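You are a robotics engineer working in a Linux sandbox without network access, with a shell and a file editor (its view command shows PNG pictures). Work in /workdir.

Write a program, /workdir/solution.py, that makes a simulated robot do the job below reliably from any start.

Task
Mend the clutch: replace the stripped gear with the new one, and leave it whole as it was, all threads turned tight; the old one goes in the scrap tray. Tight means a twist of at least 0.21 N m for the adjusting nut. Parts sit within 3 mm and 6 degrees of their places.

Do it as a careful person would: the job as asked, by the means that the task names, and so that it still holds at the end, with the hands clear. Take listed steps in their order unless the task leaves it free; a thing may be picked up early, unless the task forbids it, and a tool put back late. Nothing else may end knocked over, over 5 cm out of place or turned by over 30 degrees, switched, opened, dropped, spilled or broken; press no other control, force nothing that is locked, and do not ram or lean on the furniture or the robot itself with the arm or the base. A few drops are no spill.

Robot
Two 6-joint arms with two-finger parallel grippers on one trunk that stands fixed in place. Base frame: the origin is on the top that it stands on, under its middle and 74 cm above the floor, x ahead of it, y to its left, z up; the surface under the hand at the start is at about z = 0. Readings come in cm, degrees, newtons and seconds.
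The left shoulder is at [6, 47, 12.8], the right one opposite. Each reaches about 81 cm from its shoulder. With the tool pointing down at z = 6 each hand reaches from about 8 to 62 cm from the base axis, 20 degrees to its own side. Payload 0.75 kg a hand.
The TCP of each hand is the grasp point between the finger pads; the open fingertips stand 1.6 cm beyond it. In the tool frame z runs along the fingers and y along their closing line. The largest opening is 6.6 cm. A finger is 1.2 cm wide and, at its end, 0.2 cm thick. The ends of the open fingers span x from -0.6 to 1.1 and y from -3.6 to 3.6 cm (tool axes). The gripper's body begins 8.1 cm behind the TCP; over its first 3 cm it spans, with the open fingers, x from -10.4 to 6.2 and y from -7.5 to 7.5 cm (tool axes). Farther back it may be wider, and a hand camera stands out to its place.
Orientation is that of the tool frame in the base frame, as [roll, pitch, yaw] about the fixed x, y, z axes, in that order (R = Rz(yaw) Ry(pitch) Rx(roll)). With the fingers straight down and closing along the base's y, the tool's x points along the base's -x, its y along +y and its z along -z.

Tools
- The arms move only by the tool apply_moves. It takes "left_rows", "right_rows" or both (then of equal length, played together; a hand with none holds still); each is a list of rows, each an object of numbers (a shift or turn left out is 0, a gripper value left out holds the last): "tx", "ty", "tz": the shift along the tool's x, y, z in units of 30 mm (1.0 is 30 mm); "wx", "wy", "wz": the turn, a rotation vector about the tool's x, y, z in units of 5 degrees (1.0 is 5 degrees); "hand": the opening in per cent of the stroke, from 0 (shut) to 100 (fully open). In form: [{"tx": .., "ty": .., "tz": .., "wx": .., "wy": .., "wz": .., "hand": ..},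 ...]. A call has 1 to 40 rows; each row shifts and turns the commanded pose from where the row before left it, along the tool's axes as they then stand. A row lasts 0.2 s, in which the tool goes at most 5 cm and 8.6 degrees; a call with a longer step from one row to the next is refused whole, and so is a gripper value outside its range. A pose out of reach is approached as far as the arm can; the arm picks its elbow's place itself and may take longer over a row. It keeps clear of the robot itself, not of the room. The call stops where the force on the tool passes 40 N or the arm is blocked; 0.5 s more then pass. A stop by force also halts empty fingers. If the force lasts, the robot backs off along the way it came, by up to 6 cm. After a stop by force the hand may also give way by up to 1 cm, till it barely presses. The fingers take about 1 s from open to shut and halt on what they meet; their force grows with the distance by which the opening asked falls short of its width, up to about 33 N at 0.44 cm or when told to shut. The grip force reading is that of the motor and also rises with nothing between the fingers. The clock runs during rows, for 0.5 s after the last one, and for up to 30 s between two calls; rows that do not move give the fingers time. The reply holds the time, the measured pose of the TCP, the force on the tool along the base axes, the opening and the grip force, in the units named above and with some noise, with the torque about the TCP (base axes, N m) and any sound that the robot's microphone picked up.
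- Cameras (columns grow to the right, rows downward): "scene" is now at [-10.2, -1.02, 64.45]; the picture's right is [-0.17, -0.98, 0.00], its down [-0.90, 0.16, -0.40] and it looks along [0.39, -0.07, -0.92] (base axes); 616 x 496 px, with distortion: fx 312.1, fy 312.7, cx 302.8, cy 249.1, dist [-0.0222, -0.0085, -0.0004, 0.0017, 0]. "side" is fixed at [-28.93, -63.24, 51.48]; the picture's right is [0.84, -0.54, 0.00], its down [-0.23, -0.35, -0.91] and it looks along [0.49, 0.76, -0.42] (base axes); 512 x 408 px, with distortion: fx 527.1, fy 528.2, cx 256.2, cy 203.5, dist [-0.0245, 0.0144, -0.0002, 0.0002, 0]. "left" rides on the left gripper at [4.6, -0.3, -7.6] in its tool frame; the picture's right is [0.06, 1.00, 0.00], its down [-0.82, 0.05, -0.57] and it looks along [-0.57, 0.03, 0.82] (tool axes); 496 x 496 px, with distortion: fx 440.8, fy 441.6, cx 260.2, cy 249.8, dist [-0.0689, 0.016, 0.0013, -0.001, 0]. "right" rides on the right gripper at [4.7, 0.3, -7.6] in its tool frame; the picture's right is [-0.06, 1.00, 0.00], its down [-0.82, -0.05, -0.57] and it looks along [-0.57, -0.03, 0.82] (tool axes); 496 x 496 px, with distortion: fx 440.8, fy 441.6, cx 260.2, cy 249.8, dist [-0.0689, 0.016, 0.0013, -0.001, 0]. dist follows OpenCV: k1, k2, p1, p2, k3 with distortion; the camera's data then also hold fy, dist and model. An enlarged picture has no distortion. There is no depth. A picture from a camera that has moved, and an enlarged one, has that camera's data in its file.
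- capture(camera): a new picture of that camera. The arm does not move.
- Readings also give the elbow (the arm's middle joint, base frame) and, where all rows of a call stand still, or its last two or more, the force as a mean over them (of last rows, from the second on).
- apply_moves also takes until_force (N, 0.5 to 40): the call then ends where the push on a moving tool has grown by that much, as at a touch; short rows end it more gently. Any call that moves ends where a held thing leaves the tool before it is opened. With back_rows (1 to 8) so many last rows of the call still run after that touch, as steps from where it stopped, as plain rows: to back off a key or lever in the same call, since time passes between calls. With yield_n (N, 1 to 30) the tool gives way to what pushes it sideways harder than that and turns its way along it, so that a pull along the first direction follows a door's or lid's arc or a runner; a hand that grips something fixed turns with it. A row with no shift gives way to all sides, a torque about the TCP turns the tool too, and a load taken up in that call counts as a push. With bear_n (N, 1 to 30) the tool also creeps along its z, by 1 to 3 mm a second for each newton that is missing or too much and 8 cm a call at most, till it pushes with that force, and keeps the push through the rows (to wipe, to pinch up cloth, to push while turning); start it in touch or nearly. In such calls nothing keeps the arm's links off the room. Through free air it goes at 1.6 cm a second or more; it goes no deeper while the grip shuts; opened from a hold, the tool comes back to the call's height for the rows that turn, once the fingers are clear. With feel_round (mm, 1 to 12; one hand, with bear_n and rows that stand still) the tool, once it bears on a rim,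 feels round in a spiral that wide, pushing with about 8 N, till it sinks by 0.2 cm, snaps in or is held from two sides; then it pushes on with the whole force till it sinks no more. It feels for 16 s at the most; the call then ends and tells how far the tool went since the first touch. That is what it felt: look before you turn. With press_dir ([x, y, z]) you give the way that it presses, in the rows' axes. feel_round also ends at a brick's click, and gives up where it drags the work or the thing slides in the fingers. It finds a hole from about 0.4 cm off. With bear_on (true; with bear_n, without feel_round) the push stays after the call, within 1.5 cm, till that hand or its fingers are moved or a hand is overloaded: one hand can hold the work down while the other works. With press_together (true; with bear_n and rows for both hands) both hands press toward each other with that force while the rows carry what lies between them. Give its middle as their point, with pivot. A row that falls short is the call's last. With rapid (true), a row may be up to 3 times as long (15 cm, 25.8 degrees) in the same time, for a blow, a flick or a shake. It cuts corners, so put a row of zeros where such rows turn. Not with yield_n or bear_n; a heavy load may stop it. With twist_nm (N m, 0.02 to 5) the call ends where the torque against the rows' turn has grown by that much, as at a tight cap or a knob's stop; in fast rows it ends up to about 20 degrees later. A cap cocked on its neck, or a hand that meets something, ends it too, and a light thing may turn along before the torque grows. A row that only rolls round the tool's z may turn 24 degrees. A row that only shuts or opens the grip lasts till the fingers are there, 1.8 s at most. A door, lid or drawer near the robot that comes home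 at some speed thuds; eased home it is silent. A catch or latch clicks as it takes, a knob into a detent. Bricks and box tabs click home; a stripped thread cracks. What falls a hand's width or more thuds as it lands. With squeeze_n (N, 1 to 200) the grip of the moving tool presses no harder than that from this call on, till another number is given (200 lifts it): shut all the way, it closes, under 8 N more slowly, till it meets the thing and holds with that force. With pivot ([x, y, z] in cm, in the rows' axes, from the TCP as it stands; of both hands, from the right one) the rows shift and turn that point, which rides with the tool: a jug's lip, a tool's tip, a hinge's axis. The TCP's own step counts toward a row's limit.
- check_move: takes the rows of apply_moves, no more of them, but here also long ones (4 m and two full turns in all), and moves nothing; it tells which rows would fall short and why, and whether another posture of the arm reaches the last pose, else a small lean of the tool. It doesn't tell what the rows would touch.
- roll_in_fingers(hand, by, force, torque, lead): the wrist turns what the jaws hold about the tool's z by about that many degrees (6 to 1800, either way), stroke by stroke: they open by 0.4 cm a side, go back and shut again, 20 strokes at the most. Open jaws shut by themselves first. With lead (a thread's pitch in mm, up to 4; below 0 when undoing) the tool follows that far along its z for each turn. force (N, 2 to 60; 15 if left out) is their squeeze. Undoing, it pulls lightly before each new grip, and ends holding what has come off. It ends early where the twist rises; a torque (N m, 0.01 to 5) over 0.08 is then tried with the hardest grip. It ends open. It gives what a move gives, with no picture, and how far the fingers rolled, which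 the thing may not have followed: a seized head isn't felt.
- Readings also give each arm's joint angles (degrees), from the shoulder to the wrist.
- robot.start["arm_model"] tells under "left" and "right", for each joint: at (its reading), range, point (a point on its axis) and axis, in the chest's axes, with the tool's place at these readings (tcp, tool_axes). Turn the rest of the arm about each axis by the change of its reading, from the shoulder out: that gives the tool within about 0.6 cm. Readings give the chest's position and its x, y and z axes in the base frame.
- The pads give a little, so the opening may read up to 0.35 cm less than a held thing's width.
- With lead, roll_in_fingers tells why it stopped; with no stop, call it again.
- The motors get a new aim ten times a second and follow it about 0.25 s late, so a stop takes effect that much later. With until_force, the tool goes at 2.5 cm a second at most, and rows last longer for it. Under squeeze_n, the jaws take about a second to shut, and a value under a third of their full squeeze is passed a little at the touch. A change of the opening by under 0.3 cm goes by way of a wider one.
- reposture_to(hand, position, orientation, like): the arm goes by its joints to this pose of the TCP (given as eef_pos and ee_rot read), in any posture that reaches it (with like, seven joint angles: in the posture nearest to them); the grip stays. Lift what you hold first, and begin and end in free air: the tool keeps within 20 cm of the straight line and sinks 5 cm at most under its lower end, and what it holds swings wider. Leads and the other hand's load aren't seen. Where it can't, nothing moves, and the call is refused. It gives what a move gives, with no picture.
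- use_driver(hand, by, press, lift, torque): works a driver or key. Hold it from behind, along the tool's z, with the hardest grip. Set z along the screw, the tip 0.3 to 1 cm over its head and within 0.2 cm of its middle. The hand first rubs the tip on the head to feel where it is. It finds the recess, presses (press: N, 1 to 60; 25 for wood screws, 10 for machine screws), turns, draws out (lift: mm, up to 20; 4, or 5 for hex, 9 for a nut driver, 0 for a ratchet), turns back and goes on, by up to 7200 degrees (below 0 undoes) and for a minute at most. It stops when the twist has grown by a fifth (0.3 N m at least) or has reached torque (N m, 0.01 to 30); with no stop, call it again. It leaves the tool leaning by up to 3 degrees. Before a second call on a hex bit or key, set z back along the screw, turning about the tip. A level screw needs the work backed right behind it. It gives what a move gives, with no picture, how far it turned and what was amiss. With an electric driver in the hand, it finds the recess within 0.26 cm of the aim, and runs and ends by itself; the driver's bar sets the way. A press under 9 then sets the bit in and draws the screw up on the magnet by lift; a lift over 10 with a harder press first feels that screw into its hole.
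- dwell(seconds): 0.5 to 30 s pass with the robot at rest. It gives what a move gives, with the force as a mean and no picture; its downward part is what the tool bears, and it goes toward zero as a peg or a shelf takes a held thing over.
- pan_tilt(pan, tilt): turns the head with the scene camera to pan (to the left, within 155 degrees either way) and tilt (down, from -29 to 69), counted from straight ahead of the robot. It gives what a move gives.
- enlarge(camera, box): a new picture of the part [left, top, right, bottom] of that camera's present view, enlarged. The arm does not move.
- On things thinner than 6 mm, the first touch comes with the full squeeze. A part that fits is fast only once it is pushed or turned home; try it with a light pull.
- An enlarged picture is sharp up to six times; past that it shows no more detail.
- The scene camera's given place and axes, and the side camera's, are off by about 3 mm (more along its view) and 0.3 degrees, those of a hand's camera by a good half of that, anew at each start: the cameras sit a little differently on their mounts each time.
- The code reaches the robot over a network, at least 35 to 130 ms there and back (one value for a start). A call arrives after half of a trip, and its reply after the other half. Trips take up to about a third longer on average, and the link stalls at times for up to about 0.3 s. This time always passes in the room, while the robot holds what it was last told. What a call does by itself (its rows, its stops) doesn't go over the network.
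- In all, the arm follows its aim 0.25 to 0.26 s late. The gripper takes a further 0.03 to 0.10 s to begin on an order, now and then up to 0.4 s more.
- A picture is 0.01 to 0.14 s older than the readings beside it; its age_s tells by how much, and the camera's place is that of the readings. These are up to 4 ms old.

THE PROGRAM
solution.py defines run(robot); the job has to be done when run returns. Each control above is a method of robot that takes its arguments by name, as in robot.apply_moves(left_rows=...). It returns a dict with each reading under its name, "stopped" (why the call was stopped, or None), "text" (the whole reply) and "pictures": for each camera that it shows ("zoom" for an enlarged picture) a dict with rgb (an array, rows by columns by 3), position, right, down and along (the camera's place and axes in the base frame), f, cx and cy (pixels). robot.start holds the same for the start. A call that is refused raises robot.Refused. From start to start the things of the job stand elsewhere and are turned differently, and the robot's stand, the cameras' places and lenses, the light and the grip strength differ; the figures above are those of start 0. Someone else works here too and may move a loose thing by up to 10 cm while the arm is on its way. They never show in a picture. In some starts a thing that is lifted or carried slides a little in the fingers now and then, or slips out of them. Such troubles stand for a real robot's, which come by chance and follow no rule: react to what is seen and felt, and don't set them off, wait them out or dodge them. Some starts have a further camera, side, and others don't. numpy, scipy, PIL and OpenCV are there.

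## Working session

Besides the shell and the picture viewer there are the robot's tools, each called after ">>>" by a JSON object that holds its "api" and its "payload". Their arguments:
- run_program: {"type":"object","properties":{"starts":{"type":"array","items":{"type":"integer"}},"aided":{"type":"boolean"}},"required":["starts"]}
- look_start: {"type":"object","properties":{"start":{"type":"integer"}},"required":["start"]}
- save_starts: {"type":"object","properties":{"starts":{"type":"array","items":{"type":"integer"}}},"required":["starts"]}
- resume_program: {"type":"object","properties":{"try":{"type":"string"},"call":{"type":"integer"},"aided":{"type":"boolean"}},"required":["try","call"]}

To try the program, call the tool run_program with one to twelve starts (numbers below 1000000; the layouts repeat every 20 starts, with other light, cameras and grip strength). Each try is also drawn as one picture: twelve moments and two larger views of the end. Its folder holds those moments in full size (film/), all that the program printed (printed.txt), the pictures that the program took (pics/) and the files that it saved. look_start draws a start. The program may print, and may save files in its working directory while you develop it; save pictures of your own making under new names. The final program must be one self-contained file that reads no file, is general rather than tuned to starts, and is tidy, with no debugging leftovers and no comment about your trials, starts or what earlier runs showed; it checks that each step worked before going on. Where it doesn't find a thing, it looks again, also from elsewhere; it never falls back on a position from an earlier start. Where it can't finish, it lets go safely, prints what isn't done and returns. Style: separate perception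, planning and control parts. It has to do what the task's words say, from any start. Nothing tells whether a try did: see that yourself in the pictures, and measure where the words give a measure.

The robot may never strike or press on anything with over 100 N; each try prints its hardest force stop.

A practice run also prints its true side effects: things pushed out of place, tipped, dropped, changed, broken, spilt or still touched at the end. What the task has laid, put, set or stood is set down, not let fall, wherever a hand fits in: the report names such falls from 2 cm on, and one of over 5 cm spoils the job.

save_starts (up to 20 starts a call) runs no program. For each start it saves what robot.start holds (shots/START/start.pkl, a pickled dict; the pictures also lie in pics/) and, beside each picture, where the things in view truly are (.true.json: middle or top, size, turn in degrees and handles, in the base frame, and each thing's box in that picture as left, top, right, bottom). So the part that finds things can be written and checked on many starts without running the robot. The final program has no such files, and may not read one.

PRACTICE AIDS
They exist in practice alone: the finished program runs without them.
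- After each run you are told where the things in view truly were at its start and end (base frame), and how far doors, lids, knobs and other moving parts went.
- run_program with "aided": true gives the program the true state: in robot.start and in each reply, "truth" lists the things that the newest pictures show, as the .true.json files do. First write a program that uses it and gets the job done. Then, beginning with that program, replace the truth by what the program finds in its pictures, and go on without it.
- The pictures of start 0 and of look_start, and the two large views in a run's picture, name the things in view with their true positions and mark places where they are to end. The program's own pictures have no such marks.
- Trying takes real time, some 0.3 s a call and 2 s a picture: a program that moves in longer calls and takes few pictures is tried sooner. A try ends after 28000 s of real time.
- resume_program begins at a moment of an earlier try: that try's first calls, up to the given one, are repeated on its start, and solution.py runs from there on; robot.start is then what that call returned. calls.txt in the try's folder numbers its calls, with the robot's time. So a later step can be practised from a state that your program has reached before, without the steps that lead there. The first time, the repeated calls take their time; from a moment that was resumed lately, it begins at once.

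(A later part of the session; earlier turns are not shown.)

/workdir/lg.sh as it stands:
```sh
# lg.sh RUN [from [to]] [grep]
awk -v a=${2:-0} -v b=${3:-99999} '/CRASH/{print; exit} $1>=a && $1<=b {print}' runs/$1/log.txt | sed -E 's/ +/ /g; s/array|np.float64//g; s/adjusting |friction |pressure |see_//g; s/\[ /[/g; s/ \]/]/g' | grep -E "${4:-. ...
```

```bash
cd /workdir && cat src/36_job*
```

```text
# =============================================================================
# The job
# =============================================================================

PITCH = 0.125
THREAD_START = 11.85
NUT_REACH = TIP_Z + 0.4
STROKE = 180
STROKE_YAWS = (-110, 70)
TIGHT = 0.21
PECKS = [(0, 0), (0, 0), (0.15, 0), (-0.15, 0), (0, 0.15), (0, -0.15), (0.15, 0.15),
         (-0.15, -0.15), (0.15, -0.15), (-0.15, 0.15), (0.3, 0), (-0.3, 0)]


class Job:
    def __init__(self, robot):
        self.robot = robot
        self.left, self.right = Arm(robot, "left"), Arm(robot, "right")
        self.gains = white_balance(robot.start["pictures"]["scene"])
        self.arm = None
        self.site = None
        self.held = None
        self.squint = self.anchor = None
        self.yaw = 0

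    @property
    def holding(self):
        return self.arm is not None and self.arm.holding

    # ---- looking ----------------------------------------------------------------

    def rest(self, arm):
        arm.travel(Pose(np.array([34.0, np.copysign(44, arm.shoulder[1]), 24.0]), pointing_down(0)))

    def use(self, arm):
        """Clear the way for this arm, or with None for the scene camera."""
        if self.arm not in (None, arm):
            self.rest(self.arm)
        self.arm = arm

    def scene(self):
        return View(self.robot.capture(camera="scene")["pictures"]["scene"], self.gains)

    def zoom(self, box):
        return View(self.robot.enlarge(camera="scene", box=box)["pictures"]["zoom"], self.gains)

    def find(self, slab, needed=True):
        """Look for a large thing with the scene camera, turning the head if need be."""
        for pan in (None, 25, -25, 0):
            if pan is not None:
                self.robot.pan_tilt(pan=pan, tilt=62)
            pose = find_slab(self.scene(), slab)
            if pose:
                return pose
        if needed:
            raise Setback(f"the {slab.name} is not to be seen")
        return None

    def survey(self):
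        for arm in (self.left, self.right):
            self.rest(arm)
        self.site = Site(self.find(STAND), self.find(TRAY),
                         self.find(BOARD, needed=False), self.find(LEAFLET, needed=False))
        for arm in (self.right, self.left):
            self.use(arm)
            self.calibrate()

    def look_at_stand(self, yaw, height, back):
        self.arm.travel(plan_overview(self.arm, self.site, yaw, height, back))
        return self.arm.look()

    def calibrate(self):
        """Learn where the hand truly is, from the stand's screws and the nut's bore."""
        arm, stand, good = self.arm, self.site.stand, 0
        inward = -1 if arm is self.left else 1
        arm.cal.reset()
        for yaw, height, back in ((0, 20, 6), (80, 18, 9), (0, 17, 4), (20, 21, 7), (-20, 19, 5), (45, 19, 7)):
            view = self.look_at_stand(yaw * inward, height, back)
            offset = None if good else see_mount_offset(view, arm.cal.given_mount, arm.width)
            if offset is not None:
                arm.cal.set_mount_offset(offset)
                arm.place_view(view)
            marks = see_nut_bore(view, stand, 30 if good else 130)
            if marks:
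                marks += see_screws(view, stand, marks[0][1] - view.project(marks[0][0]), 10 if good else 50)
            good += len(marks) >= 4 and arm.cal.update(view, marks)
            if good == 3:
                return
        if not good:
            raise Setback(f"the {arm.side} hand's camera does not make out the stand")

    def check_stand(self):
        """Measure anew where the stand is, as it is not fixed; gives the picture."""
        for _ in range(2):
            for yaw, height, back in ((0, 16.5, 2.5), (-20, 16, 1), (20, 16, 1), (0, 20, 6)):
                view = self.look_at_stand(yaw, height, back)
                stand = see_stand(view, self.site.stand)
                if stand:
                    self.site.stand = stand
                    return view
            self.rest(self.arm)
            self.site.stand = self.find(STAND)
        raise Setback("the hand camera does not make out the stand")

    def on_shaft(self, part):
        """The part's pose if it is the uppermost on the shaft, else None."""
        view, site = self.check_stand(), self.site
        seat = site.seat(part)
        places = seat + np.outer(np.arange(0, SHAFT_TOP + 0.1 - seat[2], 0.1), UP)
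        likeliest = spot_part(view, part, places).pose
        if likeliest and likeliest.p[2] > seat[2] + 0.35:
            seat[2] = likeliest.p[2]
        pose = see_part(view, part, upright(seat)) or see_loose(view, part, places)
        return pose if pose and site.on_axis(pose) else None

    def sightings(self, part):
        """Places where a loose part may be, from more and more pictures."""
        site = self.site
        last = site.loose[part].p if part in site.loose else site.stand.p
        if part in site.loose:
            yield last
        self.use(None)
        whole, fits = self.scene(), []
        site.board = find_slab(whole, BOARD) or site.board
        site.tray = find_slab(whole, TRAY) or site.tray
        for middle in level_grid([23, 2, 0], (13, 26), 26).reshape(-1, 3):
            corners = whole.project(level_grid(middle, (17, 17), 34).reshape(-1, 3))
            box = np.clip([corners.min(0), corners.max(0)], 0, whole.size - 1).astype(int)
            if np.ptp(box, axis=0).min() > 30:
                view = self.zoom(box.ravel().tolist())
                fits.append(spot_loose(view, part, site.places_near(part, middle, 15)))
        yield from (fit.pose.p for fit in sorted(fits, key=lambda fit: -fit.score)[:3] if fit.score > 0.4)
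        yield from site.on_ground(site.stand.apply([[7, 0, 0], [0, 8, 0], [-7, 0, 0], [5, -8, 0]]))
        yield from site.on_ground(last + 13 * circle(6))

    def locate(self, part):
        """Bring a hand over the part and see just how it lies."""
        site = self.site
        arms = (self.right, self.left) if part is OLD_GEAR else (self.left, self.right)
        if part in site.stack or part in site.loose and length((site.loose[part].p - site.stand.p)[:2]) < 5:
            self.use(arms[0])
            pose = self.on_shaft(part)
            if pose:
                site.record(part, pose)
                return pose
        for place in self.sightings(part):
            plans = ((arm, plan_look(arm, site, part, place, self.yaw)) for arm in arms)
            arm, tool = next((plan for plan in plans if plan[1]), (None, None))
            if tool:
                self.use(arm)
                arm.travel(tool)
                pose = see_loose(arm.look(), part, site.places_near(part, place, 8))
                if pose and part.lowest(pose) > -0.6 and site.plausible(part, part.middle(pose)):
                    site.record(part, pose)
                    return pose
        raise Setback("it is not to be found")

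    def see_held(self, part):
        """Measure how the part sits in the fingers."""
        pose = see_part(self.arm.look(), part, self.arm.pose @ self.held)
        if pose:
            self.held = self.arm.pose.inverse() @ pose

    # ---- taking and putting -------------------------------------------------------

    def approach(self, part):
        """Bring an open hand just over the part; gives the grasp and the part's pose."""
        pose = self.locate(part)
        if part is NUT and part in self.site.stack:
            self.unscrew(pose.p[2])
            pose = self.locate(part)
        for arm in sorted((self.left, self.right), key=lambda arm: arm is not self.arm):
            grasp = plan_grasp(arm, self.site, part, pose, self.yaw)
            if grasp:
                break
        else:
            raise Setback("neither hand can get at it")
        self.use(arm)
        clear = TIP_Z - part.lowest(grasp.inverse() @ pose)
        arm.travel(grasp.backed(clear + 0.7))
        closer = see_part(arm.look(), part, pose)
        if closer is None or length(closer.p - pose.p) > 1.0:
            raise Setback("it is no longer where it was")
        grasp = Pose(closer.p, swing(pose.axis, closer.axis)) @ grasp.shifted(-pose.p)
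        arm.open(opening_for(part.grip_at(pose).width))
        arm.settle(grasp.backed(clear + 0.4), 0.12, 0.4)
        return grasp, closer

    def take(self, part):
        """Pick the part up from wherever it is, unless it is in the hand already."""
        if self.holding:
            return
        grasp, pose = self.approach(part)
        arm = self.arm
        arm.glide(grasp, step=0.5, free=False)
        if (grasp.inverse() @ arm.pose).p[2] < -0.85 \
                or length(arm.settle(grasp, 0.12, 0.07, free=False, tries=5)) > 0.35:
            raise Setback("the fingers did not get round it")
        self.held = part.facing(arm.pose.inverse() @ pose, -UP)
        self.held.p[1] = 0
        arm.shut(part.grip_at(pose).width)
        self.site.record(part, None)
        if self.site.on_axis(pose):
            self.slide(part, SHAFT_TOP + 0.6)
        else:
            arm.glide(arm.pose.shifted(UP * 1.5), step=0.5, free=False)

    def is_askew(self):
        return angle_between(self.held.axis, -UP) > 22

    def foot(self):
        return (self.arm.pose @ self.held).p

    def slide(self, part, z):
        """Move the held part along the shaft, in short legs; let go of it if it sticks."""
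        legs = int(abs(z - self.foot()[2]) / 2.2) + 1
        start = self.arm.pose
        for rise in np.linspace(0, z - self.foot()[2], legs + 1)[1:]:
            self.arm.glide(start.shifted(UP * rise), step=0.4, free=False)
            if abs(self.arm.pose.p[2] - start.p[2] - rise) > 0.8:
                self.let_go(part)
                raise Setback("it sticks on the shaft")

    def let_go(self, part):
        """Open the fingers and draw them back."""
        arm = self.arm
        if arm.holding:
            self.site.record(part, arm.pose @ self.held)
        arm.open(opening_for(arm.width))
        arm.glide(arm.pose.backed(2.5), step=0.8, free=False)
        arm.open()

    def set_down(self, part, place, most_lean=25):
        """Put the held part down at a place; False if something is in the way."""
        arm = self.arm
        for last_look in (False, True):
            if last_look:
                self.see_held(part)
            tool = plan_release(arm, self.site, part, self.held, place, most_lean)
            if tool is None:
                return False
            arm.travel(tool.shifted(UP * 1.5))
        arm.glide(tool.shifted(-UP * 0.15), step=0.35, free=False)
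        if arm.pose.p[2] > tool.p[2] + 0.6:
            arm.glide(tool.shifted(UP * 3), step=0.8, free=False)
            return False
        self.let_go(part)
        return True

    def park(self, part, *takers):
        """Put the held part aside, within reach of its hand and of any others named."""
        shoulders = [arm.shoulder for arm in (self.arm, *takers)]
        self.see_held(part)
        spots = list(self.site.free_spots(part, shoulders, 5.0 if self.is_askew() else 1.7))
        if not any(self.set_down(part, spot, lean) for lean in (60, 50, 40, 20, 0) for spot in spots):
            raise Trouble(f"there is nowhere to put the {part.name}")

    def scrap(self, part):
        """Lay the held part in the tray, which may be moved meanwhile."""
        arm, site = self.arm, self.site
        self.see_held(part)
        for _ in range(5):
            place = site.tray.p + UP * TRAY_FLOOR
            tool = plan_release(arm, site, part, self.held, place)
            if tool is None or self.is_askew():
                break
            arm.travel(tool.shifted(UP * 5))
            site.tray = self.find(TRAY)
            if length((site.tray.p - place)[:2]) < 0.8 and self.set_down(part, place):
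                return
        self.park(part, self.right)
        raise Setback("it could not be brought to the tray")

    def thread_on(self, part):
        """Bring the held part's bore over the shaft's tip and dip it; tells whether it went on."""
        arm, site = self.arm, self.site
        self.check_stand()
        self.see_held(part)
        tip = site.stand.p + UP * SHAFT_TOP
        tool = plan_release(arm, site, part, self.held, site.seat(part))
        if tool is None:
            return False
        arm.travel(tool_for(tool.R, self.held, tip + UP * 1.2))
        for x, y in PECKS:
            self.see_held(part)
            arm.settle(tool_for(tool.R, self.held, tip + [x, y, 0.4]), 0.04, 0.12, self.held.p)
            arm.nudge(UP * (SHAFT_TOP - 0.7 - self.foot()[2]), self.held.p, free=False)
            if self.foot()[2] < SHAFT_TOP - 0.22:
                return True
            arm.nudge(UP * 0.6, self.held.p, free=False)
        return False

    def mount(self, part):
        """Put the held part onto the shaft and lower it to its seat."""
        if self.is_askew() or not self.thread_on(part):
            self.park(part)
            raise Setback("it needs a better grip")
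        seat = THREAD_START if part is NUT else self.site.seat(part)[2]
        if part is not NUT:
            self.slide(part, seat - 0.15)
        self.let_go(part)
        pose = self.locate(part)
        if not self.site.on_axis(pose) or pose.p[2] > seat + 0.3:
            raise Setback("it does not sit in its place")

    # ---- the nut --------------------------------------------------------------------

    def see_nut(self, z, yaw):
        """Turn the open fingers round the nut, expected at height z, to this yaw and look at it."""
        arm = self.arm
        arm.open(opening_for(NUT.grip.width))
        arm.roll(arm.roll_sense * (arm.posture(Pose(arm.pose.p, pointing_down(yaw)))[5] - arm.q[5]))
        nut = see_part(arm.look(), NUT, upright(self.site.stand.p + UP * z))
        if nut is None:
            raise Setback("it is not on the shaft")
        return nut

    def reach_nut(self, z):
        """Put the fingers round the nut.  Looks from opposite sides show the camera's squint."""
        self.use(self.left)
        self.arm.travel(Pose(self.site.stand.p + UP * (z + NUT_REACH), pointing_down(0)))
        first, second = (self.see_nut(z, yaw) for yaw in STROKE_YAWS)
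        self.squint = np.clip((second.p - first.p) @ self.arm.pose.R[:, 0] / 2, -0.25, 0.25)
        self.anchor = (first.p + second.p) * [0.5, 0.5, 0]

    def grip_nut(self, z, yaw):
        """Close on the nut with the wrist's axis on its own; gives the nut's height."""
        arm, site = self.arm, self.site
        nut = self.see_nut(z, yaw).shifted(-self.squint * pointing_down(yaw)[:, 0])
        site.stand = site.stand.shifted((nut.p - site.stand.p) * [1, 1, 0])
        grip = Pose(nut.p + UP * NUT_REACH, pointing_down(yaw))
        arm.settle(grip, 0.05, 0.12, point=UP * TIP_Z)
        arm.shut(NUT.grip.width)
        arm.holding = False
        return nut.p[2]

    def stroke(self, by, **options):
        """Turn the gripped nut, steering against any creep of the stand."""
        back = self.anchor - self.site.stand.p
        return self.arm.roll(by, drift=unit(back) * min(length(back), 0.35), **options)

    def unscrew(self, z):
        """Turn the nut up from height z until it rests loose on the end of the shaft."""
        self.reach_nut(z)
        for stroke in range(24):
            z = self.grip_nut(z, STROKE_YAWS[0]) + PITCH * STROKE / 360
            self.stroke(-STROKE, rate=15)
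            if z > THREAD_START + 0.1 and stroke > 1:
                break
        self.let_go(NUT)
        if z < THREAD_START - 0.1:
            raise Setback("it has not come off its thread")

    def wring(self, drag):
        """Turn the seated nut on by degrees; gives the greatest twist beyond the wrist's drag."""
        twists = [0.0]
        while self.arm.roll_room() > 5 and len(twists) < 16 and twists[-1] < TIGHT + 0.11:
            self.arm.roll(3)
            twists.append(self.arm.twist() - drag)
        return np.mean(sorted(twists)[-2:])

    def tighten(self):
        """Run the nut down onto the spring, and turn it tight."""
        z, seat = THREAD_START, self.site.seat(NUT)[2]
        self.reach_nut(z)
        arm, drags, binds = self.arm, [0.05], 0
        for _ in range(26):
            z = max(self.grip_nut(z, STROKE_YAWS[1]) - PITCH * STROKE / 360, seat)
            arm.nudge(-UP * 0.15, free=False)
            if not self.stroke(STROKE, rate=10, twist_nm=0.12):
                drags.append(arm.twist())
            elif z > seat + 0.3:
                binds += 1
                if binds > 3:
                    raise Setback("it binds on its thread")
            elif self.wring(max(np.median(drags), 0)) > TIGHT + 0.04:
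                self.let_go(NUT)
                return
        raise Setback("it does not come tight")

    # ---- the steps --------------------------------------------------------------------

    def prepare(self, part):
        self.survey()
        self.locate(part)

    def take_off(self, part):
        self.take(part)
        self.park(part, self.left)
        self.locate(part)

    def discard(self, part):
        self.take(part)
        self.scrap(part)
        if not self.is_scrapped(part):
            raise Setback("it does not lie in the tray")

    def is_scrapped(self, part):
        pose = self.locate(part)
        self.use(None)
        self.site.tray = self.find(TRAY)
        return self.site.in_tray(pose)

    def review(self, part):
        if self.holding or not self.is_scrapped(part):
            self.discard(part)

    def fit(self, part):
        self.take(part)
        self.mount(part)

    def fasten(self, part):
        self.fit(part)
        self.tighten()
        if abs(self.locate(part).p[2] - self.site.seat(part)[2]) > 0.3:
            raise Trouble("the nut does not sit at its former height")

    def back_off(self, part):
        """After a setback, open the fingers unless they still hold the part."""
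        arm = self.arm
        if arm:
            arm.wait()
            if not arm.holding or arm.width < EMPTY_WIDTH:
                self.let_go(part)

    def persist(self, step, part):
        """Do a step, beginning it again, from another side, after each setback."""
        for self.yaw in (0, 0, -60, 45, -120, 90, -30, 165, 20, -90, 120, 0):
            try:
                return step(part)
            except Setback as setback:
                print(f"{part.name}: {setback}")
                self.back_off(part)
        raise Trouble(f"too many setbacks with the {part.name}")

    def withdraw(self, part):
        """Put down what is held and move the hands clear."""
        if self.holding:
            self.park(part)
        self.use(None)


def run(robot):
    job = Job(robot)
    steps = [("find", job.prepare, NEW_GEAR)]
    steps += [("take off", job.take_off, part) for part in (NUT, SPRING, PLATE, DISC)]
    steps += [("scrap", job.discard, OLD_GEAR)]
    steps += [("fit", job.fit, part) for part in (NEW_GEAR, DISC, PLATE, SPRING)]
    steps += [("fit and tighten", job.fasten, NUT), ("check on", job.review, OLD_GEAR)]
    for number, (_, step, part) in enumerate(steps):
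        try:
            job.persist(step, part)
        except (Trouble, robot.Refused) as trouble:
            left_over = [f"{verb} the {thing.name}" for verb, _, thing in steps[number:]]
            print(f"Stopped: {trouble}. Not done: {', '.join(left_over)}.")
            break
    else:
        print("The clutch is mended, its nut is tight and the stripped gear is in the tray.")
    try:
        job.withdraw(part)
    except (Trouble, robot.Refused) as trouble:
        print(f"The hands could not be moved clear: {trouble}.")
```

```bash
cd /workdir && cat src/32_arm.py src/30_calib.py
```

```text
OPEN_WIDTH = 6.6
EMPTY_WIDTH = 0.8
TRAVEL_HEIGHT = 16.0


def rows_through(poses):
    """The rows that lead the tool from the first of these poses through the others."""
    steps = [before.inverse() @ after for before, after in zip(poses, poses[1:])]
    return [dict(zip(("tx", "ty", "tz", "wx", "wy", "wz"),
                     np.r_[step.p / 3, turn_of(step.R) / 5].tolist())) for step in steps]


class Arm:
    """One arm, moved in true coordinates.

    Friction lets each joint trail its aim by anything within a band.  The arm
    learns the edges of these bands and aims that much beyond where it wants to be.
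    """

    WIDEST_BAND = np.array([0.8, 3.3, 1.6, 0.9, 0.8, 0.9])
    SPARE_RANGE = np.array([2, 2, 28, 2, 2, 2])

    def __init__(self, robot, side):
        self.robot, self.side = robot, side
        self.chain = Chain(robot.start, side)
        self._read(robot.start)
        self.aim, self.home = self.q.copy(), self.q.copy()
        self.shoulder = self.chain.points[0]
        self.holding = False
        self.band = np.array([[-0.15, -1.8, -0.55, -0.1, -0.2, -0.15],
                              [0.15, 0.4, 0.3, 0.1, 0.2, 0.15]])
        self.roll_sense = np.sign(self.chain.axes[5] @ self.chain.tool.axis)
        self.gains = white_balance(robot.start["pictures"][side])
        camera = View(robot.start["pictures"][side]).pose
        self.cal = Calibration(self.chain, self.chain.forward(self.q).inverse() @ camera)

    def _read(self, reply):
        self.reply = reply
        value = lambda name: reply[f"{self.side}_{name}"]
        angles = np.array(value("joint angles"), float)[Chain.JOINTS]
        axes = Rotation.from_euler("xyz", value("ee_rot"), degrees=True).as_matrix()
        self.q = self.chain.nearest(Pose(np.array(value("eef_pos"), float), axes), angles)
        self.width, self.squeeze = value("width"), value("finger_force")
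        self.force, self.torque = np.array(value("ft_force")), np.array(value("torque"))

    @property
    def pose(self):
        return self.cal.tool(self.q)

    def look(self):
        view = View(self.robot.capture(camera=self.side)["pictures"][self.side], self.gains)
        view.q = self.q = self.chain.nearest(view.pose @ self.cal.given_mount.inverse(), self.q)
        self.place_view(view)
        return view

    def place_view(self, view):
        view.pose = self.cal.tool(view.q) @ self.cal.mount()

    def _send(self, rows, **options):
        self._read(self.robot.apply_moves(**{f"{self.side}_rows": rows}, **options))
        return self.reply["stopped"]

    def _play(self, aims):
        """Lead the aim through these joint angles."""
        poses = [self.chain.forward(self.aim)]
        for goal in map(self.chain.forward, aims):
            start = poses[-1]
            count = int(max(length(goal.p - start.p) / 4.8, start.angle_to(goal) / 8.3)) + 1
            poses += [start.toward(goal, (k + 1) / count) for k in range(count)]
        rows = rows_through(poses)
        for k in range(0, len(rows), 40):
            stopped = self._send(rows[k:k + 40])
            if stopped:
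                break
        self.aim = self.q.copy() if stopped else aims[-1]
        if self.holding and self.width < EMPTY_WIDTH:
            raise Setback("it slipped out of the fingers")
        if stopped:
            raise Setback(stopped.split(";")[0])

    def posture(self, goal):
        """Joint angles that reach the goal with some room to spare, or None."""
        q = self.cal.joints(goal, self.home)
        if q is not None:
            q[5] = (q[5] + 180) % 360 - 180
        return q if q is not None and self.chain.within_limits(q, self.SPARE_RANGE) else None

    def trace(self, goals, step):
        """Joint angles along straight legs through the goals, easing into each; or None."""
        path, q, start = [], self.q, self.pose
        for goal in goals:
            reach = length(goal.p - start.p)
            count = int(max(reach / step, start.angle_to(goal) / 7)) + 1
            shares = np.arange(1.0, count + 1)
            if reach / count > 0.6:
                shares = np.r_[0.3, shares[:-1], count - 0.4, count - 0.1, count]
            for share in shares / count:
                q = self.cal.joints(start.toward(goal, share), q)
                if q is None or not self.chain.within_limits(q):
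                    return None
                path.append(q)
            start = goal
        return path

    def _follow(self, path, free):
        """Lead the joints along a path.  In free air the band is learnt from the miss."""
        aims, way, last, band = [], np.zeros(6), self.q, self.band
        for q in path:
            moves = np.abs(q - last) > 0.03
            way, last = np.where(moves, np.sign(q - last), way), np.where(moves, q, last)
            aims.append(q + np.select([way < 0, way > 0], band, band.mean(0)))
        self._play(aims + [aims[-1]] * 2 + [path[-1] + band.mean(0)])
        if free:
            short = 0.4 * np.clip(path[-1] - self.q, -1, 1)
            band = band + short * np.where([way <= 0, way >= 0], 1.0, 0.3)
            width = np.clip(band[1] - band[0], 0.1, self.WIDEST_BAND)
            self.band = band.mean(0) + np.outer([-0.5, 0.5], width)

    def glide(self, *goals, step=2.2, free=True):
        """Move through the goals in one go."""
        path = self.trace(goals, step)
        if path is None:
            raise Setback(f"the {self.side} hand cannot reach {np.round(goals[-1].p)}")
        self._follow(path, free)

    def nudge(self, shift, point=TIP, free=True):
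        """Shift a point of the tool a little, by the light wrist joints and, for height, the shoulder."""
        joints = np.eye(6)[[1, 3, 4]]
        here = self.pose.apply(point)
        effects = np.stack([self.cal.tool(self.q + joint).apply(point) - here for joint in joints], 1)
        change = np.linalg.solve(effects, shift) @ joints
        count = int(length(shift) / 0.25) + 1
        self._follow(self.q + np.outer(np.arange(1, count + 1) / count, change), free)

    def route(self, goal):
        """Waypoints to the goal: unless it is close by, over the top of all on the table."""
        start = self.pose
        if length((goal.p - start.p)[:2]) < 2.5 and start.angle_to(goal) < 20:
            return [goal]
        tops = [pose.shifted(UP * max(TRAVEL_HEIGHT - pose.p[2], 0)) for pose in (start, goal)]
        end = self.posture(goal)
        halfway = self.cal.tool(self.q if end is None else (self.q + end) / 2)
        return [tops[0], Pose((tops[0].p + tops[1].p) / 2, halfway.R), tops[1], goal]

    def reaches(self, goal):
        """Whether the tool can travel to the goal and have room there beside the robot's body."""
        route = self.route(goal)
        path = all(self.posture(pose) is not None for pose in route[-2:]) and self.trace(route, 5.0)
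        if not path:
            return False
        poses = [self.chain.forward(q) for q in [self.aim] + path[::-5][::-1]]
        poses += [poses[-1].shifted(offset) for offset in 0.8 * circle(4)]
        reply = self.robot.check_move(**{f"{self.side}_rows": rows_through(poses)})
        return "fall short" not in reply["text"]

    def travel(self, goal):
        self.glide(*self.route(goal))

    def settle(self, goal, across, along, point=TIP, free=True, tries=12):
        """Correct until a point of the tool is where the goal has it, sideways and in height.

        The longer that takes, the less is asked for.  Where the tool may touch something, the
        bands are not learnt and only a little extra push is added.  Gives the remaining miss.
        """
        extra = np.zeros(3)
        for slack in np.linspace(1, 2, tries):
            miss = goal.apply(point) - self.pose.apply(point)
            if length(miss[:2]) > 0.3 or abs(miss[2]) > 0.6 or self.pose.angle_to(goal) > 1.6:
                self.glide(goal.shifted(extra), step=1.0, free=free)
            elif length(miss[:2]) > across * slack or abs(miss[2]) > along * slack:
                self.nudge((miss + extra) * [1, 1, abs(miss[2]) > along], point, free)
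            else:
                break
            extra[2] = 0 if free else np.clip(extra[2] + 0.4 * (goal.p - self.pose.p)[2], -0.3, 0.3)
        return goal.apply(point) - self.pose.apply(point)

    def roll(self, by, rate=20.0, drift=np.zeros(3), **options):
        """Turn about the tool's own axis; positive is clockwise as seen from the wrist."""
        start, wrist = self.chain.forward(self.aim), self.q[5]

        def after(angle):
            return start.shifted(drift * abs(angle) / max(abs(by), 1)) @ upright([0, 0, 0], angle)

        angles = np.linspace(0, by, int(abs(by) / rate) + 2)
        stopped = self._send(rows_through([after(angle) for angle in angles]), **options)
        turned = (self.q[5] - wrist) * self.roll_sense if stopped else by
        self.aim[5] += turned * self.roll_sense
        self.aim = self.chain.nearest(after(turned), self.aim)
        return stopped

    def roll_room(self):
        """How far the wrist can still turn clockwise."""
        return np.max((self.chain.limits[5] - self.q[5]) * self.roll_sense)

    def wait(self):
        self._send([{}] * 4)

    def twist(self):
        """The torque with which the held thing resists a clockwise turn, friction included."""
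        readings = []
        for _ in range(2):
            readings.append(-self.torque @ self.pose.axis)
            self.wait()
        return np.mean(readings + [-self.torque @ self.pose.axis])

    def open(self, width=OPEN_WIDTH):
        self.holding = False
        self._send([{"hand": float(np.clip(100 * width / OPEN_WIDTH, 0, 100))}])

    def shut(self, width):
        """Close the fingers on something of about this width."""
        self._send([{"hand": 0.0}, {}, {}], squeeze_n=200.0)
        if not -0.65 < self.width - width < 0.25:
            raise Setback(f"the fingers closed to {self.width} cm")
        self.holding = True


# =============================================================================
# Control
# =============================================================================

class Trouble(Exception):
    """A step that could not be done."""


class Setback(Trouble):
    """A step that went wrong but can be begun again."""


class Calibration:
    """Kalman filter for the gap between where an arm reads and where it is.

    Its state: six joint offsets, a shift of the arm's foot, and the shift and
    turn of the hand camera on its mount.
    """

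    SPREAD = np.array([2.0, 1.0, 1.0, 4.0, 1.5, 2.0, 0.9, 0.7, 0.3, 0.2, 0.2, 0.2, 0.15, 0.15, 0.15])
    DRIFT = np.array([0.02, 0.03, 0.03, 0.08, 0.06, 0.1, 0.01, 0.01, 0.01, 0, 0, 0, 0, 0, 0])

    def __init__(self, chain, mount):
        self.chain, self.given_mount = chain, mount
        self.reset()

    def reset(self):
        self.x = np.zeros(15)
        self.cov = np.diag(self.SPREAD ** 2)

    def tool(self, q, x=None):
        x = self.x if x is None else x
        return self.chain.forward(q + x[:6]).shifted(x[6:9])

    def mount(self, x=None):
        x = self.x if x is None else x
        return Pose(self.given_mount.p + x[9:12], turn(x[12:]) @ self.given_mount.R)

    def joints(self, tool, seed):
        q = self.chain.inverse(tool.shifted(-self.x[6:9]), seed + self.x[:6])
        return None if q is None else q - self.x[:6]

    def set_mount_offset(self, offset):
        self.x[9:12] = offset
        self.cov[9:12], self.cov[:, 9:12] = 0, 0
        self.cov[9:12, 9:12] = np.eye(3) * 0.01 ** 2

    def update(self, view, marks):
        """Take in (point, pixel) marks seen by the hand camera; False if they don't fit."""
        points, pixels = map(np.array, zip(*marks))
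        prior = np.linalg.inv(self.cov + np.diag(self.DRIFT ** 2))

        def residuals(x):
            camera = self.tool(view.q, x) @ self.mount(x)
            return (view.project(points, camera) - pixels).ravel() / 0.25

        x, info = solve(residuals, self.x, self.x, prior, rounds=8)
        if np.abs(residuals(x)).max() > 5 or (x - self.x) @ prior @ (x - self.x) > 60:
            return False
        self.x, self.cov = x, np.linalg.inv(info)
        return True
```

```bash
cd /workdir && ls runs/025_start68 runs/025_start68/film && cat runs/025_start68/printed.txt | head -20 && sh lg.sh 025_start68 30 220 'see nut|roll|shut|#' | head -120
```

```text
runs/025_start68:
calls.txt
film
film.png
log.txt
pics
pics.pkl
printed.txt
solution.py

runs/025_start68/film:
00_0s.png
01_52s.png
02_102s.png
03_207s.png
04_391s.png
05_580s.png
06_704s.png
07_947s.png
08_1257s.png
09_1618s.png
10_1754s.png
11_1936s.png
adjusting nut: it is not to be found
adjusting nut: it is not to be found
adjusting nut: it is not to be found
adjusting nut: it is not to be found
adjusting nut: it is not to be found
adjusting nut: it is not to be found
adjusting nut: it is not to be found
adjusting nut: it is not to be found
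adjusting nut: it is not to be found
adjusting nut: it is not to be found
adjusting nut: it is not to be found
adjusting nut: it is not to be found
Stopped: too many setbacks with the adjusting nut. Not done: take off the adjusting nut, take off the spring, take off the pressure plate, take off the friction disc, scrap the stripped gear, fit the new gear, fit the friction disc, fit the pressure plate, fit the spring, fit and tighten the adjusting nut, check on the stripped gear.
 35 88 roll 110 [19.48 1.6 12.92] lean [0.17 0.29] q6 -38 F [-1. 4.2 -2.5] Tz 0.0 w 4.22
 36 88 see nut nut [19.38 1.77 11.1] lean [0. 0.] moved [-0.13 0.05 -0.] ERR [-0.12 -0.23 -0.] tilt 0
 38 92 roll -179 [19.51 1.61 12.95] lean [0.28 0.36] q6 141 F [-0.1 -3.8 1.3] Tz 0.0 w 4.22
 39 92 see nut nut [19.6 1.81 11.1] lean [-0.01 0.01] moved [0.09 0.09 -0.01] ERR [0.1 -0.19 -0.] tilt 0
 41 96 roll 179 [19.5 1.68 12.99] lean [0.21 0.39] q6 -38 F [-0.2 1.2 -0.8] Tz -0.02 w 4.22
 42 96 see nut nut [19.37 1.78 11.1] lean [0.01 -0.] moved [-0.14 0.06 -0.] ERR [-0.13 -0.22 -0.] tilt 0
 44 99 shut [19.51 1.83 13.04] lean [0.07 0.87] q6 -38 F [-1.7 5.3 -0.1] Tz 0.04 w 2.62 32.9
 45 102 roll -180 [19.41 1.55 13.08] lean [0.22 0.17] q6 142 F [-1.3 -0.7 -0.6] Tz -0.08 w 2.62
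 47 106 roll 180 [19.6 1.7 13.08] lean [0.34 0.44] q6 -37 F [1.4 -2.9 1.1] Tz -0.01 w 4.22
 48 106 see nut nut [19.37 1.75 11.16] lean [0.01 0.01] moved [-0.03 -0.08 -0.] ERR [-0.13 -0.25 0.06] tilt 0
 52 112 shut [19.48 1.75 13.04] lean [0.06 0.55] q6 -37 F [1.9 -3.6 0.5] Tz 0.06 w 2.62 33.7
 53 115 roll -180 [19.43 1.61 13.09] lean [0.04 0.24] q6 142 F [1.6 -4.8 0.] Tz -0.05 w 2.62
 55 119 roll 180 [19.53 1.84 13.18] lean [0.13 0.74] q6 -38 F [-0.9 0.8 -0.3] Tz 0.01 w 4.22
 56 119 see nut nut [19.38 1.78 11.22] lean [-0. 0.] moved [-0.01 -0.03 -0.] ERR [-0.12 -0.22 0.02] tilt 0
 59 123 shut [19.54 1.87 13.11] lean [0.04 0.78] q6 -38 F [1.1 0.1 0.1] Tz 0.0 w 2.62 33.2
 60 126 roll -180 [19.56 1.67 13.18] lean [0.07 0.34] q6 142 F [0.5 -2.1 0.4] Tz -0.05 w 2.62
 62 130 roll 180 [19.51 1.81 13.23] lean [-0.09 0.71] q6 -37 F [-1. 3.9 -0.9] Tz -0.01 w 4.22
 63 130 see nut nut [19.54 1.95 11.28] lean [0.01 -0.] moved [0.14 0.12 -0.] ERR [-0.16 -0.25 -0.02] tilt 0
 70 140 shut [19.7 1.98 13.39] lean [0.22 1.24] q6 -37 F [1.3 0.5 0.] Tz 0.01 w 2.62 32.9
 71 143 roll -180 [19.61 1.74 13.41] lean [0.32 0.67] q6 142 F [2.6 -3.1 -0.3] Tz -0.03 w 2.62
 73 147 roll 180 [19.44 1.76 13.55] lean [0.18 0.83] q6 -37 F [-1.8 4.4 -1.6] Tz 0.0 w 4.22
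 74 147 see nut nut [19.58 1.99 11.34] lean [-0. 0.] moved [0.01 -0.02 -0.] ERR [-0.12 -0.21 0.04] tilt 0
 78 153 shut [19.71 2.07 13.24] lean [0.51 -0.16] q6 -38 F [2.7 -5.3 0.3] Tz 0.01 w 2.62 33.0
 79 156 roll -180 [19.72 1.91 13.35] lean [0.55 -0.29] q6 141 F [2.9 -0.9 -2.8] Tz 0.0 w 2.62
 81 160 roll 180 [19.57 1.96 13.4] lean [0.3 -0.19] q6 -38 F [0.3 0.8 0.8] Tz 0.02 w 4.22
 82 160 see nut nut [19.77 2.18 11.4] lean [-0. 0.] moved [0.17 0.14 -0.] ERR [-0.13 -0.22 0.] tilt 0
 86 166 shut [19.92 2.23 13.5] lean [0.43 -0.34] q6 -39 F [1.2 -2.8 -0.3] Tz 0.02 w 2.62 33.0
 87 169 roll -180 [19.87 2.07 13.57] lean [0.69 -0.23] q6 142 F [3.1 -0.4 0.2] Tz -0.02 w 2.62
 89 172 roll 180 [19.6 2.02 13.75] lean [0.28 -0.28] q6 -38 F [-1.1 4.8 -2.3] Tz -0.01 w 4.22
 90 172 see nut nut [19.87 2.27 11.46] lean [0.01 0.01] moved [0.09 0.03 -0.] ERR [-0.13 -0.23 -0.04] tilt 0
 93 177 shut [20.02 2.34 13.42] lean [0.19 -0.14] q6 -39 F [0.2 1.5 -0.5] Tz 0.0 w 2.62 32.9
 94 181 roll -180 [19.96 2.11 13.51] lean [0.61 -0.41] q6 141 F [2.1 0.4 -0.2] Tz -0.08 w 2.62
 96 184 roll 180 [19.65 1.98 13.85] lean [0.25 -0.59] q6 -38 F [0. 1.5 -1.3] Tz 0.02 w 4.22
 97 184 see nut nut [19.93 2.36 11.52] lean [0. 0.01] moved [0.04 0.03 -0.] ERR [-0.17 -0.24 0.02] tilt 0
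 102 192 shut [20.07 2.38 13.63] lean [0.43 0.2] q6 -38 F [0.9 0.4 -0.2] Tz 0.04 w 2.62 32.7
 103 196 roll -180 [20.02 2.17 13.72] lean [0.49 0.07] q6 142 F [1.7 0.8 0.2] Tz -0.03 w 2.62
 105 199 roll 180 [19.8 2.16 13.86] lean [0.31 0.14] q6 -38 F [-1.4 6.7 -1.9] Tz 0.01 w 4.22
 106 199 see nut nut [19.96 2.37 11.58] lean [0. 0.] moved [0.01 -0.04 -0.] ERR [-0.14 -0.23 -0.02] tilt 0
 113 210 shut [20.1 2.41 13.61] lean [0.33 -0.3] q6 -39 F [1.2 -1.5 -0.2] Tz 0.04 w 2.62 33.3
 114 213 roll -180 [20.03 2.23 13.68] lean [0.67 -0.54] q6 141 F [1.6 3.8 -3.1] Tz -0.05 w 2.62
 116 216 roll 180 [19.78 2.16 13.84] lean [0.3 -0.5] q6 -38 F [-0.8 2.5 -1.] Tz 0.0 w 4.22
 117 216 see nut nut [20.02 2.45 11.64] lean [-0. -0.] moved [0.04 0.02 -0.] ERR [-0.18 -0.25 0.04] tilt 0
 120 221 shut [20.16 2.53 13.62] lean [0.49 -0.47] q6 -39 F [3.3 -8.8 3.1] Tz 0.0 w 2.62 32.8
 121 225 roll -180 [20.07 2.29 13.71] lean [0.63 -0.63] q6 141 F [1.5 3.2 -3.3] Tz -0.01 w 2.62
 123 228 roll 180 [19.91 2.27 13.91] lean [0.41 -0.44] q6 -38 F [-0.4 2.3 -0.7] Tz -0.01 w 4.22
 124 228 see nut nut [20.06 2.47 11.7] lean [-0.01 -0.] moved [0.02 -0.03 -0.] ERR [-0.14 -0.23 0.] tilt 0
 128 234 shut [20.17 2.48 13.6] lean [0.99 0.52] q6 -38 F [-0.8 -0.3 -0.4] Tz 0.0 w 2.62 33.3
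 129 238 roll -180 [20.11 2.4 13.67] lean [1.05 0.39] q6 142 F [1.5 3.4 -3.7] Tz -0.01 w 2.62
 131 241 roll 180 [19.86 2.27 13.72] lean [0.83 0.36] q6 -38 F [0.1 0.9 -0.9] Tz 0.02 w 4.22
 132 241 see nut nut [20.11 2.54 11.76] lean [0. 0.01] moved [0.03 0.01 -0.] ERR [-0.09 -0.26 -0.04] tilt 0
 135 246 shut [20.22 2.53 13.86] lean [0.45 -0.24] q6 -39 F [2.3 -4.2 0.5] Tz -0.01 w 2.62 33.1
 136 249 roll -180 [20.17 2.41 13.92] lean [0.62 -0.09] q6 141 F [1.9 1.7 0.2] Tz -0.04 w 2.62
 138 253 roll 180 [19.98 2.3 13.98] lean [0.36 -0.31] q6 -38 F [0.2 1.4 -1.] Tz 0.02 w 4.22
 139 253 see nut nut [20.1 2.54 11.82] lean [-0.01 0.01] moved [-0.03 -0.06 -0.] ERR [-0.1 -0.26 0.02] tilt 0
 142 258 shut [20.23 2.61 13.84] lean [0.71 0.63] q6 -38 F [2.6 -4.7 0.9] Tz 0.02 w 2.62 33.1
 143 261 roll -180 [19.95 2.44 14.2] lean [0.65 0.44] q6 142 F [-0.1 3.6 -1.1] Tz -0.01 w 2.62
 145 264 roll 181 [19.92 2.26 14.24] lean [0.72 0.09] q6 -38 F [-0.3 -0.2 0.] Tz 0.0 w 4.22
 146 264 see nut nut [20.11 2.56 11.88] lean [-0. 0.02] moved [-0. -0.03 -0.] ERR [-0.19 -0.24 0.08] tilt 0
 151 272 shut [20.19 2.55 13.85] lean [0.28 -0.17] q6 -39 F [1.1 -3.9 0.] Tz 0.01 w 2.62 32.5
 152 275 roll -180 [20.1 2.46 14.07] lean [0.42 -0.33] q6 141 F [0.8 0.6 0.] Tz -0.04 w 2.62
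 154 278 roll 180 [19.97 2.36 14.15] lean [0.19 -0.46] q6 -38 F [0.3 -0.4 0.5] Tz 0.01 w 4.22
 155 278 see nut nut [20.1 2.62 11.93] lean [0.01 -0.01] moved [-0.03 -0. -0.01] ERR [-0.1 -0.18 0.13] tilt 0
 159 285 shut [20.2 2.66 14.03] lean [0.84 0.15] q6 -38 F [2.1 -1.3 1.5] Tz 0.01 w 2.62 32.5
 160 288 roll -180 [19.9 2.49 14.47] lean [0.58 0.03] q6 142 F [-1.1 4.6 -0.7] Tz 0.02 w 2.62
 163 292 # apply_moves None ['heard: thud, thud, thud']
```

```bash
cd /workdir && sh lg.sh 025_start68 139 172; cat dev/spy.py
```

```text
 139 253 see nut nut [20.1 2.54 11.82] lean [-0.01 0.01] moved [-0.03 -0.06 -0.] ERR [-0.1 -0.26 0.02] tilt 0
 142 258 shut [20.23 2.61 13.84] lean [0.71 0.63] q6 -38 F [2.6 -4.7 0.9] Tz 0.02 w 2.62 33.1
 143 261 roll -180 [19.95 2.44 14.2] lean [0.65 0.44] q6 142 F [-0.1 3.6 -1.1] Tz -0.01 w 2.62
 145 264 roll 181 [19.92 2.26 14.24] lean [0.72 0.09] q6 -38 F [-0.3 -0.2 0.] Tz 0.0 w 4.22
 146 264 see nut nut [20.11 2.56 11.88] lean [-0. 0.02] moved [-0. -0.03 -0.] ERR [-0.19 -0.24 0.08] tilt 0
 151 272 shut [20.19 2.55 13.85] lean [0.28 -0.17] q6 -39 F [1.1 -3.9 0.] Tz 0.01 w 2.62 32.5
 152 275 roll -180 [20.1 2.46 14.07] lean [0.42 -0.33] q6 141 F [0.8 0.6 0.] Tz -0.04 w 2.62
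 154 278 roll 180 [19.97 2.36 14.15] lean [0.19 -0.46] q6 -38 F [0.3 -0.4 0.5] Tz 0.01 w 4.22
 155 278 see nut nut [20.1 2.62 11.93] lean [0.01 -0.01] moved [-0.03 -0. -0.01] ERR [-0.1 -0.18 0.13] tilt 0
 159 285 shut [20.2 2.66 14.03] lean [0.84 0.15] q6 -38 F [2.1 -1.3 1.5] Tz 0.01 w 2.62 32.5
 160 288 roll -180 [19.9 2.49 14.47] lean [0.58 0.03] q6 142 F [-1.1 4.6 -0.7] Tz 0.02 w 2.62
 163 292 # apply_moves None ['heard: thud, thud, thud']
 165 296 stand None ([20.2, 2.8, 6.1], -82.0, 0)
 167 299 stand (([20.21, 2.47, 0.]), (8.6)) ([20.2, 2.8, 6.1], -82.0, 0)
 167 299 see on_shaft nut None TRUE [-211.8, 22.6, -72.6] tilt 90
 167 299 loose nut None TRUE [-211.8, 22.6, -72.6] tilt 90
 170 307 spot nut 1.17 [21.83 -28.96 -0.] [-211.8, 22.6, -72.6]
 171 307 spot nut 0.05 [20.71 3.29 1.4] [-211.8, 22.6, -72.6]
 172 307 spot nut 0.04 [-3.58 39.78 -0.] [-211.8, 22.6, -72.6]

import pickle, time, traceback
np.set_printoptions(precision=2,suppress=True,linewidth=220)
def note(*a):
    with open('log.txt','a') as f: print('%4d %5.0f'%(SP.n,SP.clock),*a,file=f)
class Spy:
    def __init__(s,robot): s.r=robot; s.start=robot.start; s.Refused=robot.Refused; s.n=0; s.clock=0; s.truth={}; s.pics=[]; s.fresh=set()
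    def __getattr__(s,name):
        def f(**k):
            r=getattr(s.r,name)(**k); s.n+=1
            if name=='check_move':
                if 'short' in r['text']: note('    check',r['text'][-150:-60])
                return r
            if r.get('pictures'): s.fresh={t['name'] for t in r.get('truth',[])}
            for t in r.get('truth',[]):
                if 'centre' in t: s.truth[t['name']]=t
            if 'clock' in r:
                s.clock=r['clock']
                extra=[l for l in r['text'].split('\n') if not l.startswith(('left_','right_','chest','head','clock','left joints','right joints'))]
                if extra or r['stopped']: note('   #',name,r['stopped'],[e for e in extra if str(r['stopped']) not in e])
            return r
        return f
    def tr(s,n):
        t=[v for k,v in s.truth.items() if n in k and k in s.fresh]; return t[0] if t else None
def keep(view,**k):
    if not hasattr(view,'png'): view.png=cv2.imencode('.png',view.rgb.clip(0,255).round().astype(np.uint8))[1]
    SP.pics.append(dict(n=SP.n,png=view.png,p=view.pose.p,R=view.pose.R,focal=view.focal,middle=view.middle,dist=view.dist,**k))
def wrapf(name,after):
    f=globals()[name]
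    def g(*a,**k):
        r=f(*a,**k); after(r,*a,**k); return r
    globals()[name]=g
_see_stand=see_stand
def a_part(r,view,part,guess,*a,**k):
    t=SP.tr(part.name); who=traceback.extract_stack()[-3].name
    keep(view,kind='part',part=part.name,guess=tuple(guess),truth=t,who=who,got=r and tuple(r))
    note('  see',who,part.name,None if r is None else '%s lean %s moved %s'%(r.p,np.degrees(r.axis[:2]),r.p-guess.p),t and ('ERR %s tilt %s'%(r.apply([0,0,part.height/2])-t['centre'],t['tilt']) if r else 'TRUE %s tilt %s'%(t['centre'],t['tilt'])))
def a_spot(r,view,part,places,*a,**k):
    t=SP.tr(part.name); keep(view,kind='spot',part=part.name,truth=t,lo=places.min(0),hi=places.max(0))
    if len(places)>200: note('  spot',part.name,'%.2f'%r.score,r.pose and r.pose.p,t and t['centre'])
def a_stand(r,view,stand):
    t=SP.tr('stand'); keep(view,kind='stand',q=view.q,guess=tuple(stand),truth=t,got=r and tuple(r))
    if r is None or length(r.p-stand.p)>.05: note('  stand',r and (r.p,round(turn_of(r.R)[2],1)),t and (t['centre'],t['yaw'],t['tilt']))
def a_loose(r,view,part,places):
    t=SP.tr(part.name); keep(view,kind='loose',part=part.name,truth=t,places=places.astype(np.float16),got=r and tuple(r))
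    note('  loose',part.name,r and '%s axis %s'%(r.p,r.axis),t and ('ERR %s tilt %s'%(part.middle(r)-t['centre'],t['tilt']) if r else 'TRUE %s tilt %s'%(t['centre'],t['tilt'])))
wrapf('see_loose',a_loose); wrapf('see_part',a_part); wrapf('spot_part',a_spot); wrapf('see_stand',a_stand)
def wrapm(cls,name,after=None,before=None):
    f=getattr(cls,name)
    def g(s,*a,**k):
        if before: before(s,*a,**k)
        r=f(s,*a,**k)
        if after: after(s,r,*a,**k)
        return r
    setattr(cls,name,g)
def st(a,tag,*more):
    p=a.pose; note('   ',tag,p.p,'lean',np.degrees(p.axis[:2]),'q6 %.0f'%a.q[5],'F',a.force,'Tz',a.torque[2],'w',a.width,*more)
for n in ('take','park','scrap','mount','unscrew','tighten'):
    wrapm(Job,n,before=lambda s,*a,n=n,**k:note(n.upper(),a[0].name if a and hasattr(a[0],'name') else ''))
wrapm(Arm,'shut',lambda s,r,w:st(s,'shut',s.squeeze))
wrapm(Arm,'roll',lambda s,r,by,**k:st(s,'roll %d'%by))
wrapm(Arm,'glide',lambda s,r,*g,**k:st(s,'touch','miss',s.pose.p-g[-1].p) if s.holding and not k.get('free',True) or np.abs(s.force).max()>14 else None)
def a_cal(s,r,v,m):
    note('cal',len(m),r,s.x[:12]); SP.pics.append(dict(kind='cal',q=v.q,marks=m,id=id(s),x=s.x.copy(),focal=v.focal,middle=v.middle,dist=v.dist))
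wrapm(Calibration,'update',a_cal)
wrapm(Arm,'nudge',lambda s,r,d,*a,**k:st(s,'nudge',d) if not k.get('free',True) else None)
def b_settle(s,*a,**k): s.n0=SP.n
wrapm(Arm,'settle',lambda s,r,g,ac,al,point=TIP,**k:note('    settle',SP.n-s.n0,r) if SP.n-s.n0>4 else None,b_settle)
def b_follow(s,path,free): s.rec=dict(kind='move',side=s.side,n=SP.n,q0=s.q.copy(),path=np.array(path),band=s.band.copy(),free=free,who=traceback.extract_stack()[-3].name)
wrapm(Arm,'_follow',lambda s,r,*a:SP.pics.append(dict(s.rec,q1=s.q.copy(),F=s.force)),b_follow)
def anchor(s):
    if s.arm is s.right and 'gearbox stand' in SP.truth:
        t=SP.truth['gearbox stand']; s.site.stand=upright(np.array(t['centre'])*[1,1,0],t['yaw']+90)
wrapm(Arm,'wait',lambda s,r:note('    wait',s.torque[2],s.width))
wrapm(Job,'reach_nut',lambda s,r,z:note('SQUINT %.2f'%s.squint))
wrapm(Job,'wring',lambda s,r,d:note('WRING',r,d))
_print=print
def print(*a,**k):
    _print(*a,**k)
    if not k: note('PRINT',*a)
_run=run
def run(robot):
    global SP
    SP=Spy(robot)
    try: (main if 'main' in globals() else _run)(SP)
    except Exception: note('CRASH',traceback.format_exc()); raise
    finally: pickle.dump(SP.pics,open('pics.pkl','wb')); note('END')
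```

```bash
cd /workdir && for r in runs/02[3-5]_start*; do echo $r; sh lg.sh $(basename $r) 30 220 'see nut|roll -18' | awk '/see nut/{z=$8} /roll -18/{if ($NF<3) print z, $7}' | tail -5 | tr -d '\n' | sed 's/\]/ /g'; echo; done
```

```text
runs/023_start22
11.68  13.74 11.74  13.83 11.81  13.85 11.87  13.94 11.93  13.89 
runs/023_start24
11.66  13.76 11.72  13.78 11.78  13.9 11.84  13.96 11.9  13.99 
runs/023_start25
11.67  13.75 11.73  13.72 11.79  13.86 11.85  13.96 11.9  13.74 
runs/023_start26
11.69  13.76 11.75  13.74 11.81  13.74 11.87  13.92 11.92  13.94 
runs/023_start48
11.7  13.82 11.76  13.69 11.82  13.8 11.88  13.98 11.93  13.83 
runs/023_start68
11.71  13.77 11.76  13.88 11.83  13.93 11.88  13.86 11.93  14.16 
runs/024_start68

runs/025_start25
11.68  13.82 11.74  13.74 11.8  13.76 11.86  13.94 11.91  13.98 
runs/025_start27
11.67  13.59 11.73  13.79 11.79  13.79 11.86  13.94 11.91  13.87 
runs/025_start29
11.65  13.7 11.71  13.8 11.78  13.74 11.84  13.8 11.89  13.92 
runs/025_start30
11.72  13.75 11.78  13.84 11.84  13.81 11.89  13.89 11.94  13.93 
runs/025_start31
11.65  13.67 11.71  13.85 11.78  13.86 11.84  13.89 11.89  13.93 
runs/025_start68
11.7  13.67 11.76  13.92 11.82  14.2 11.88  14.07 11.93  14.47 
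```

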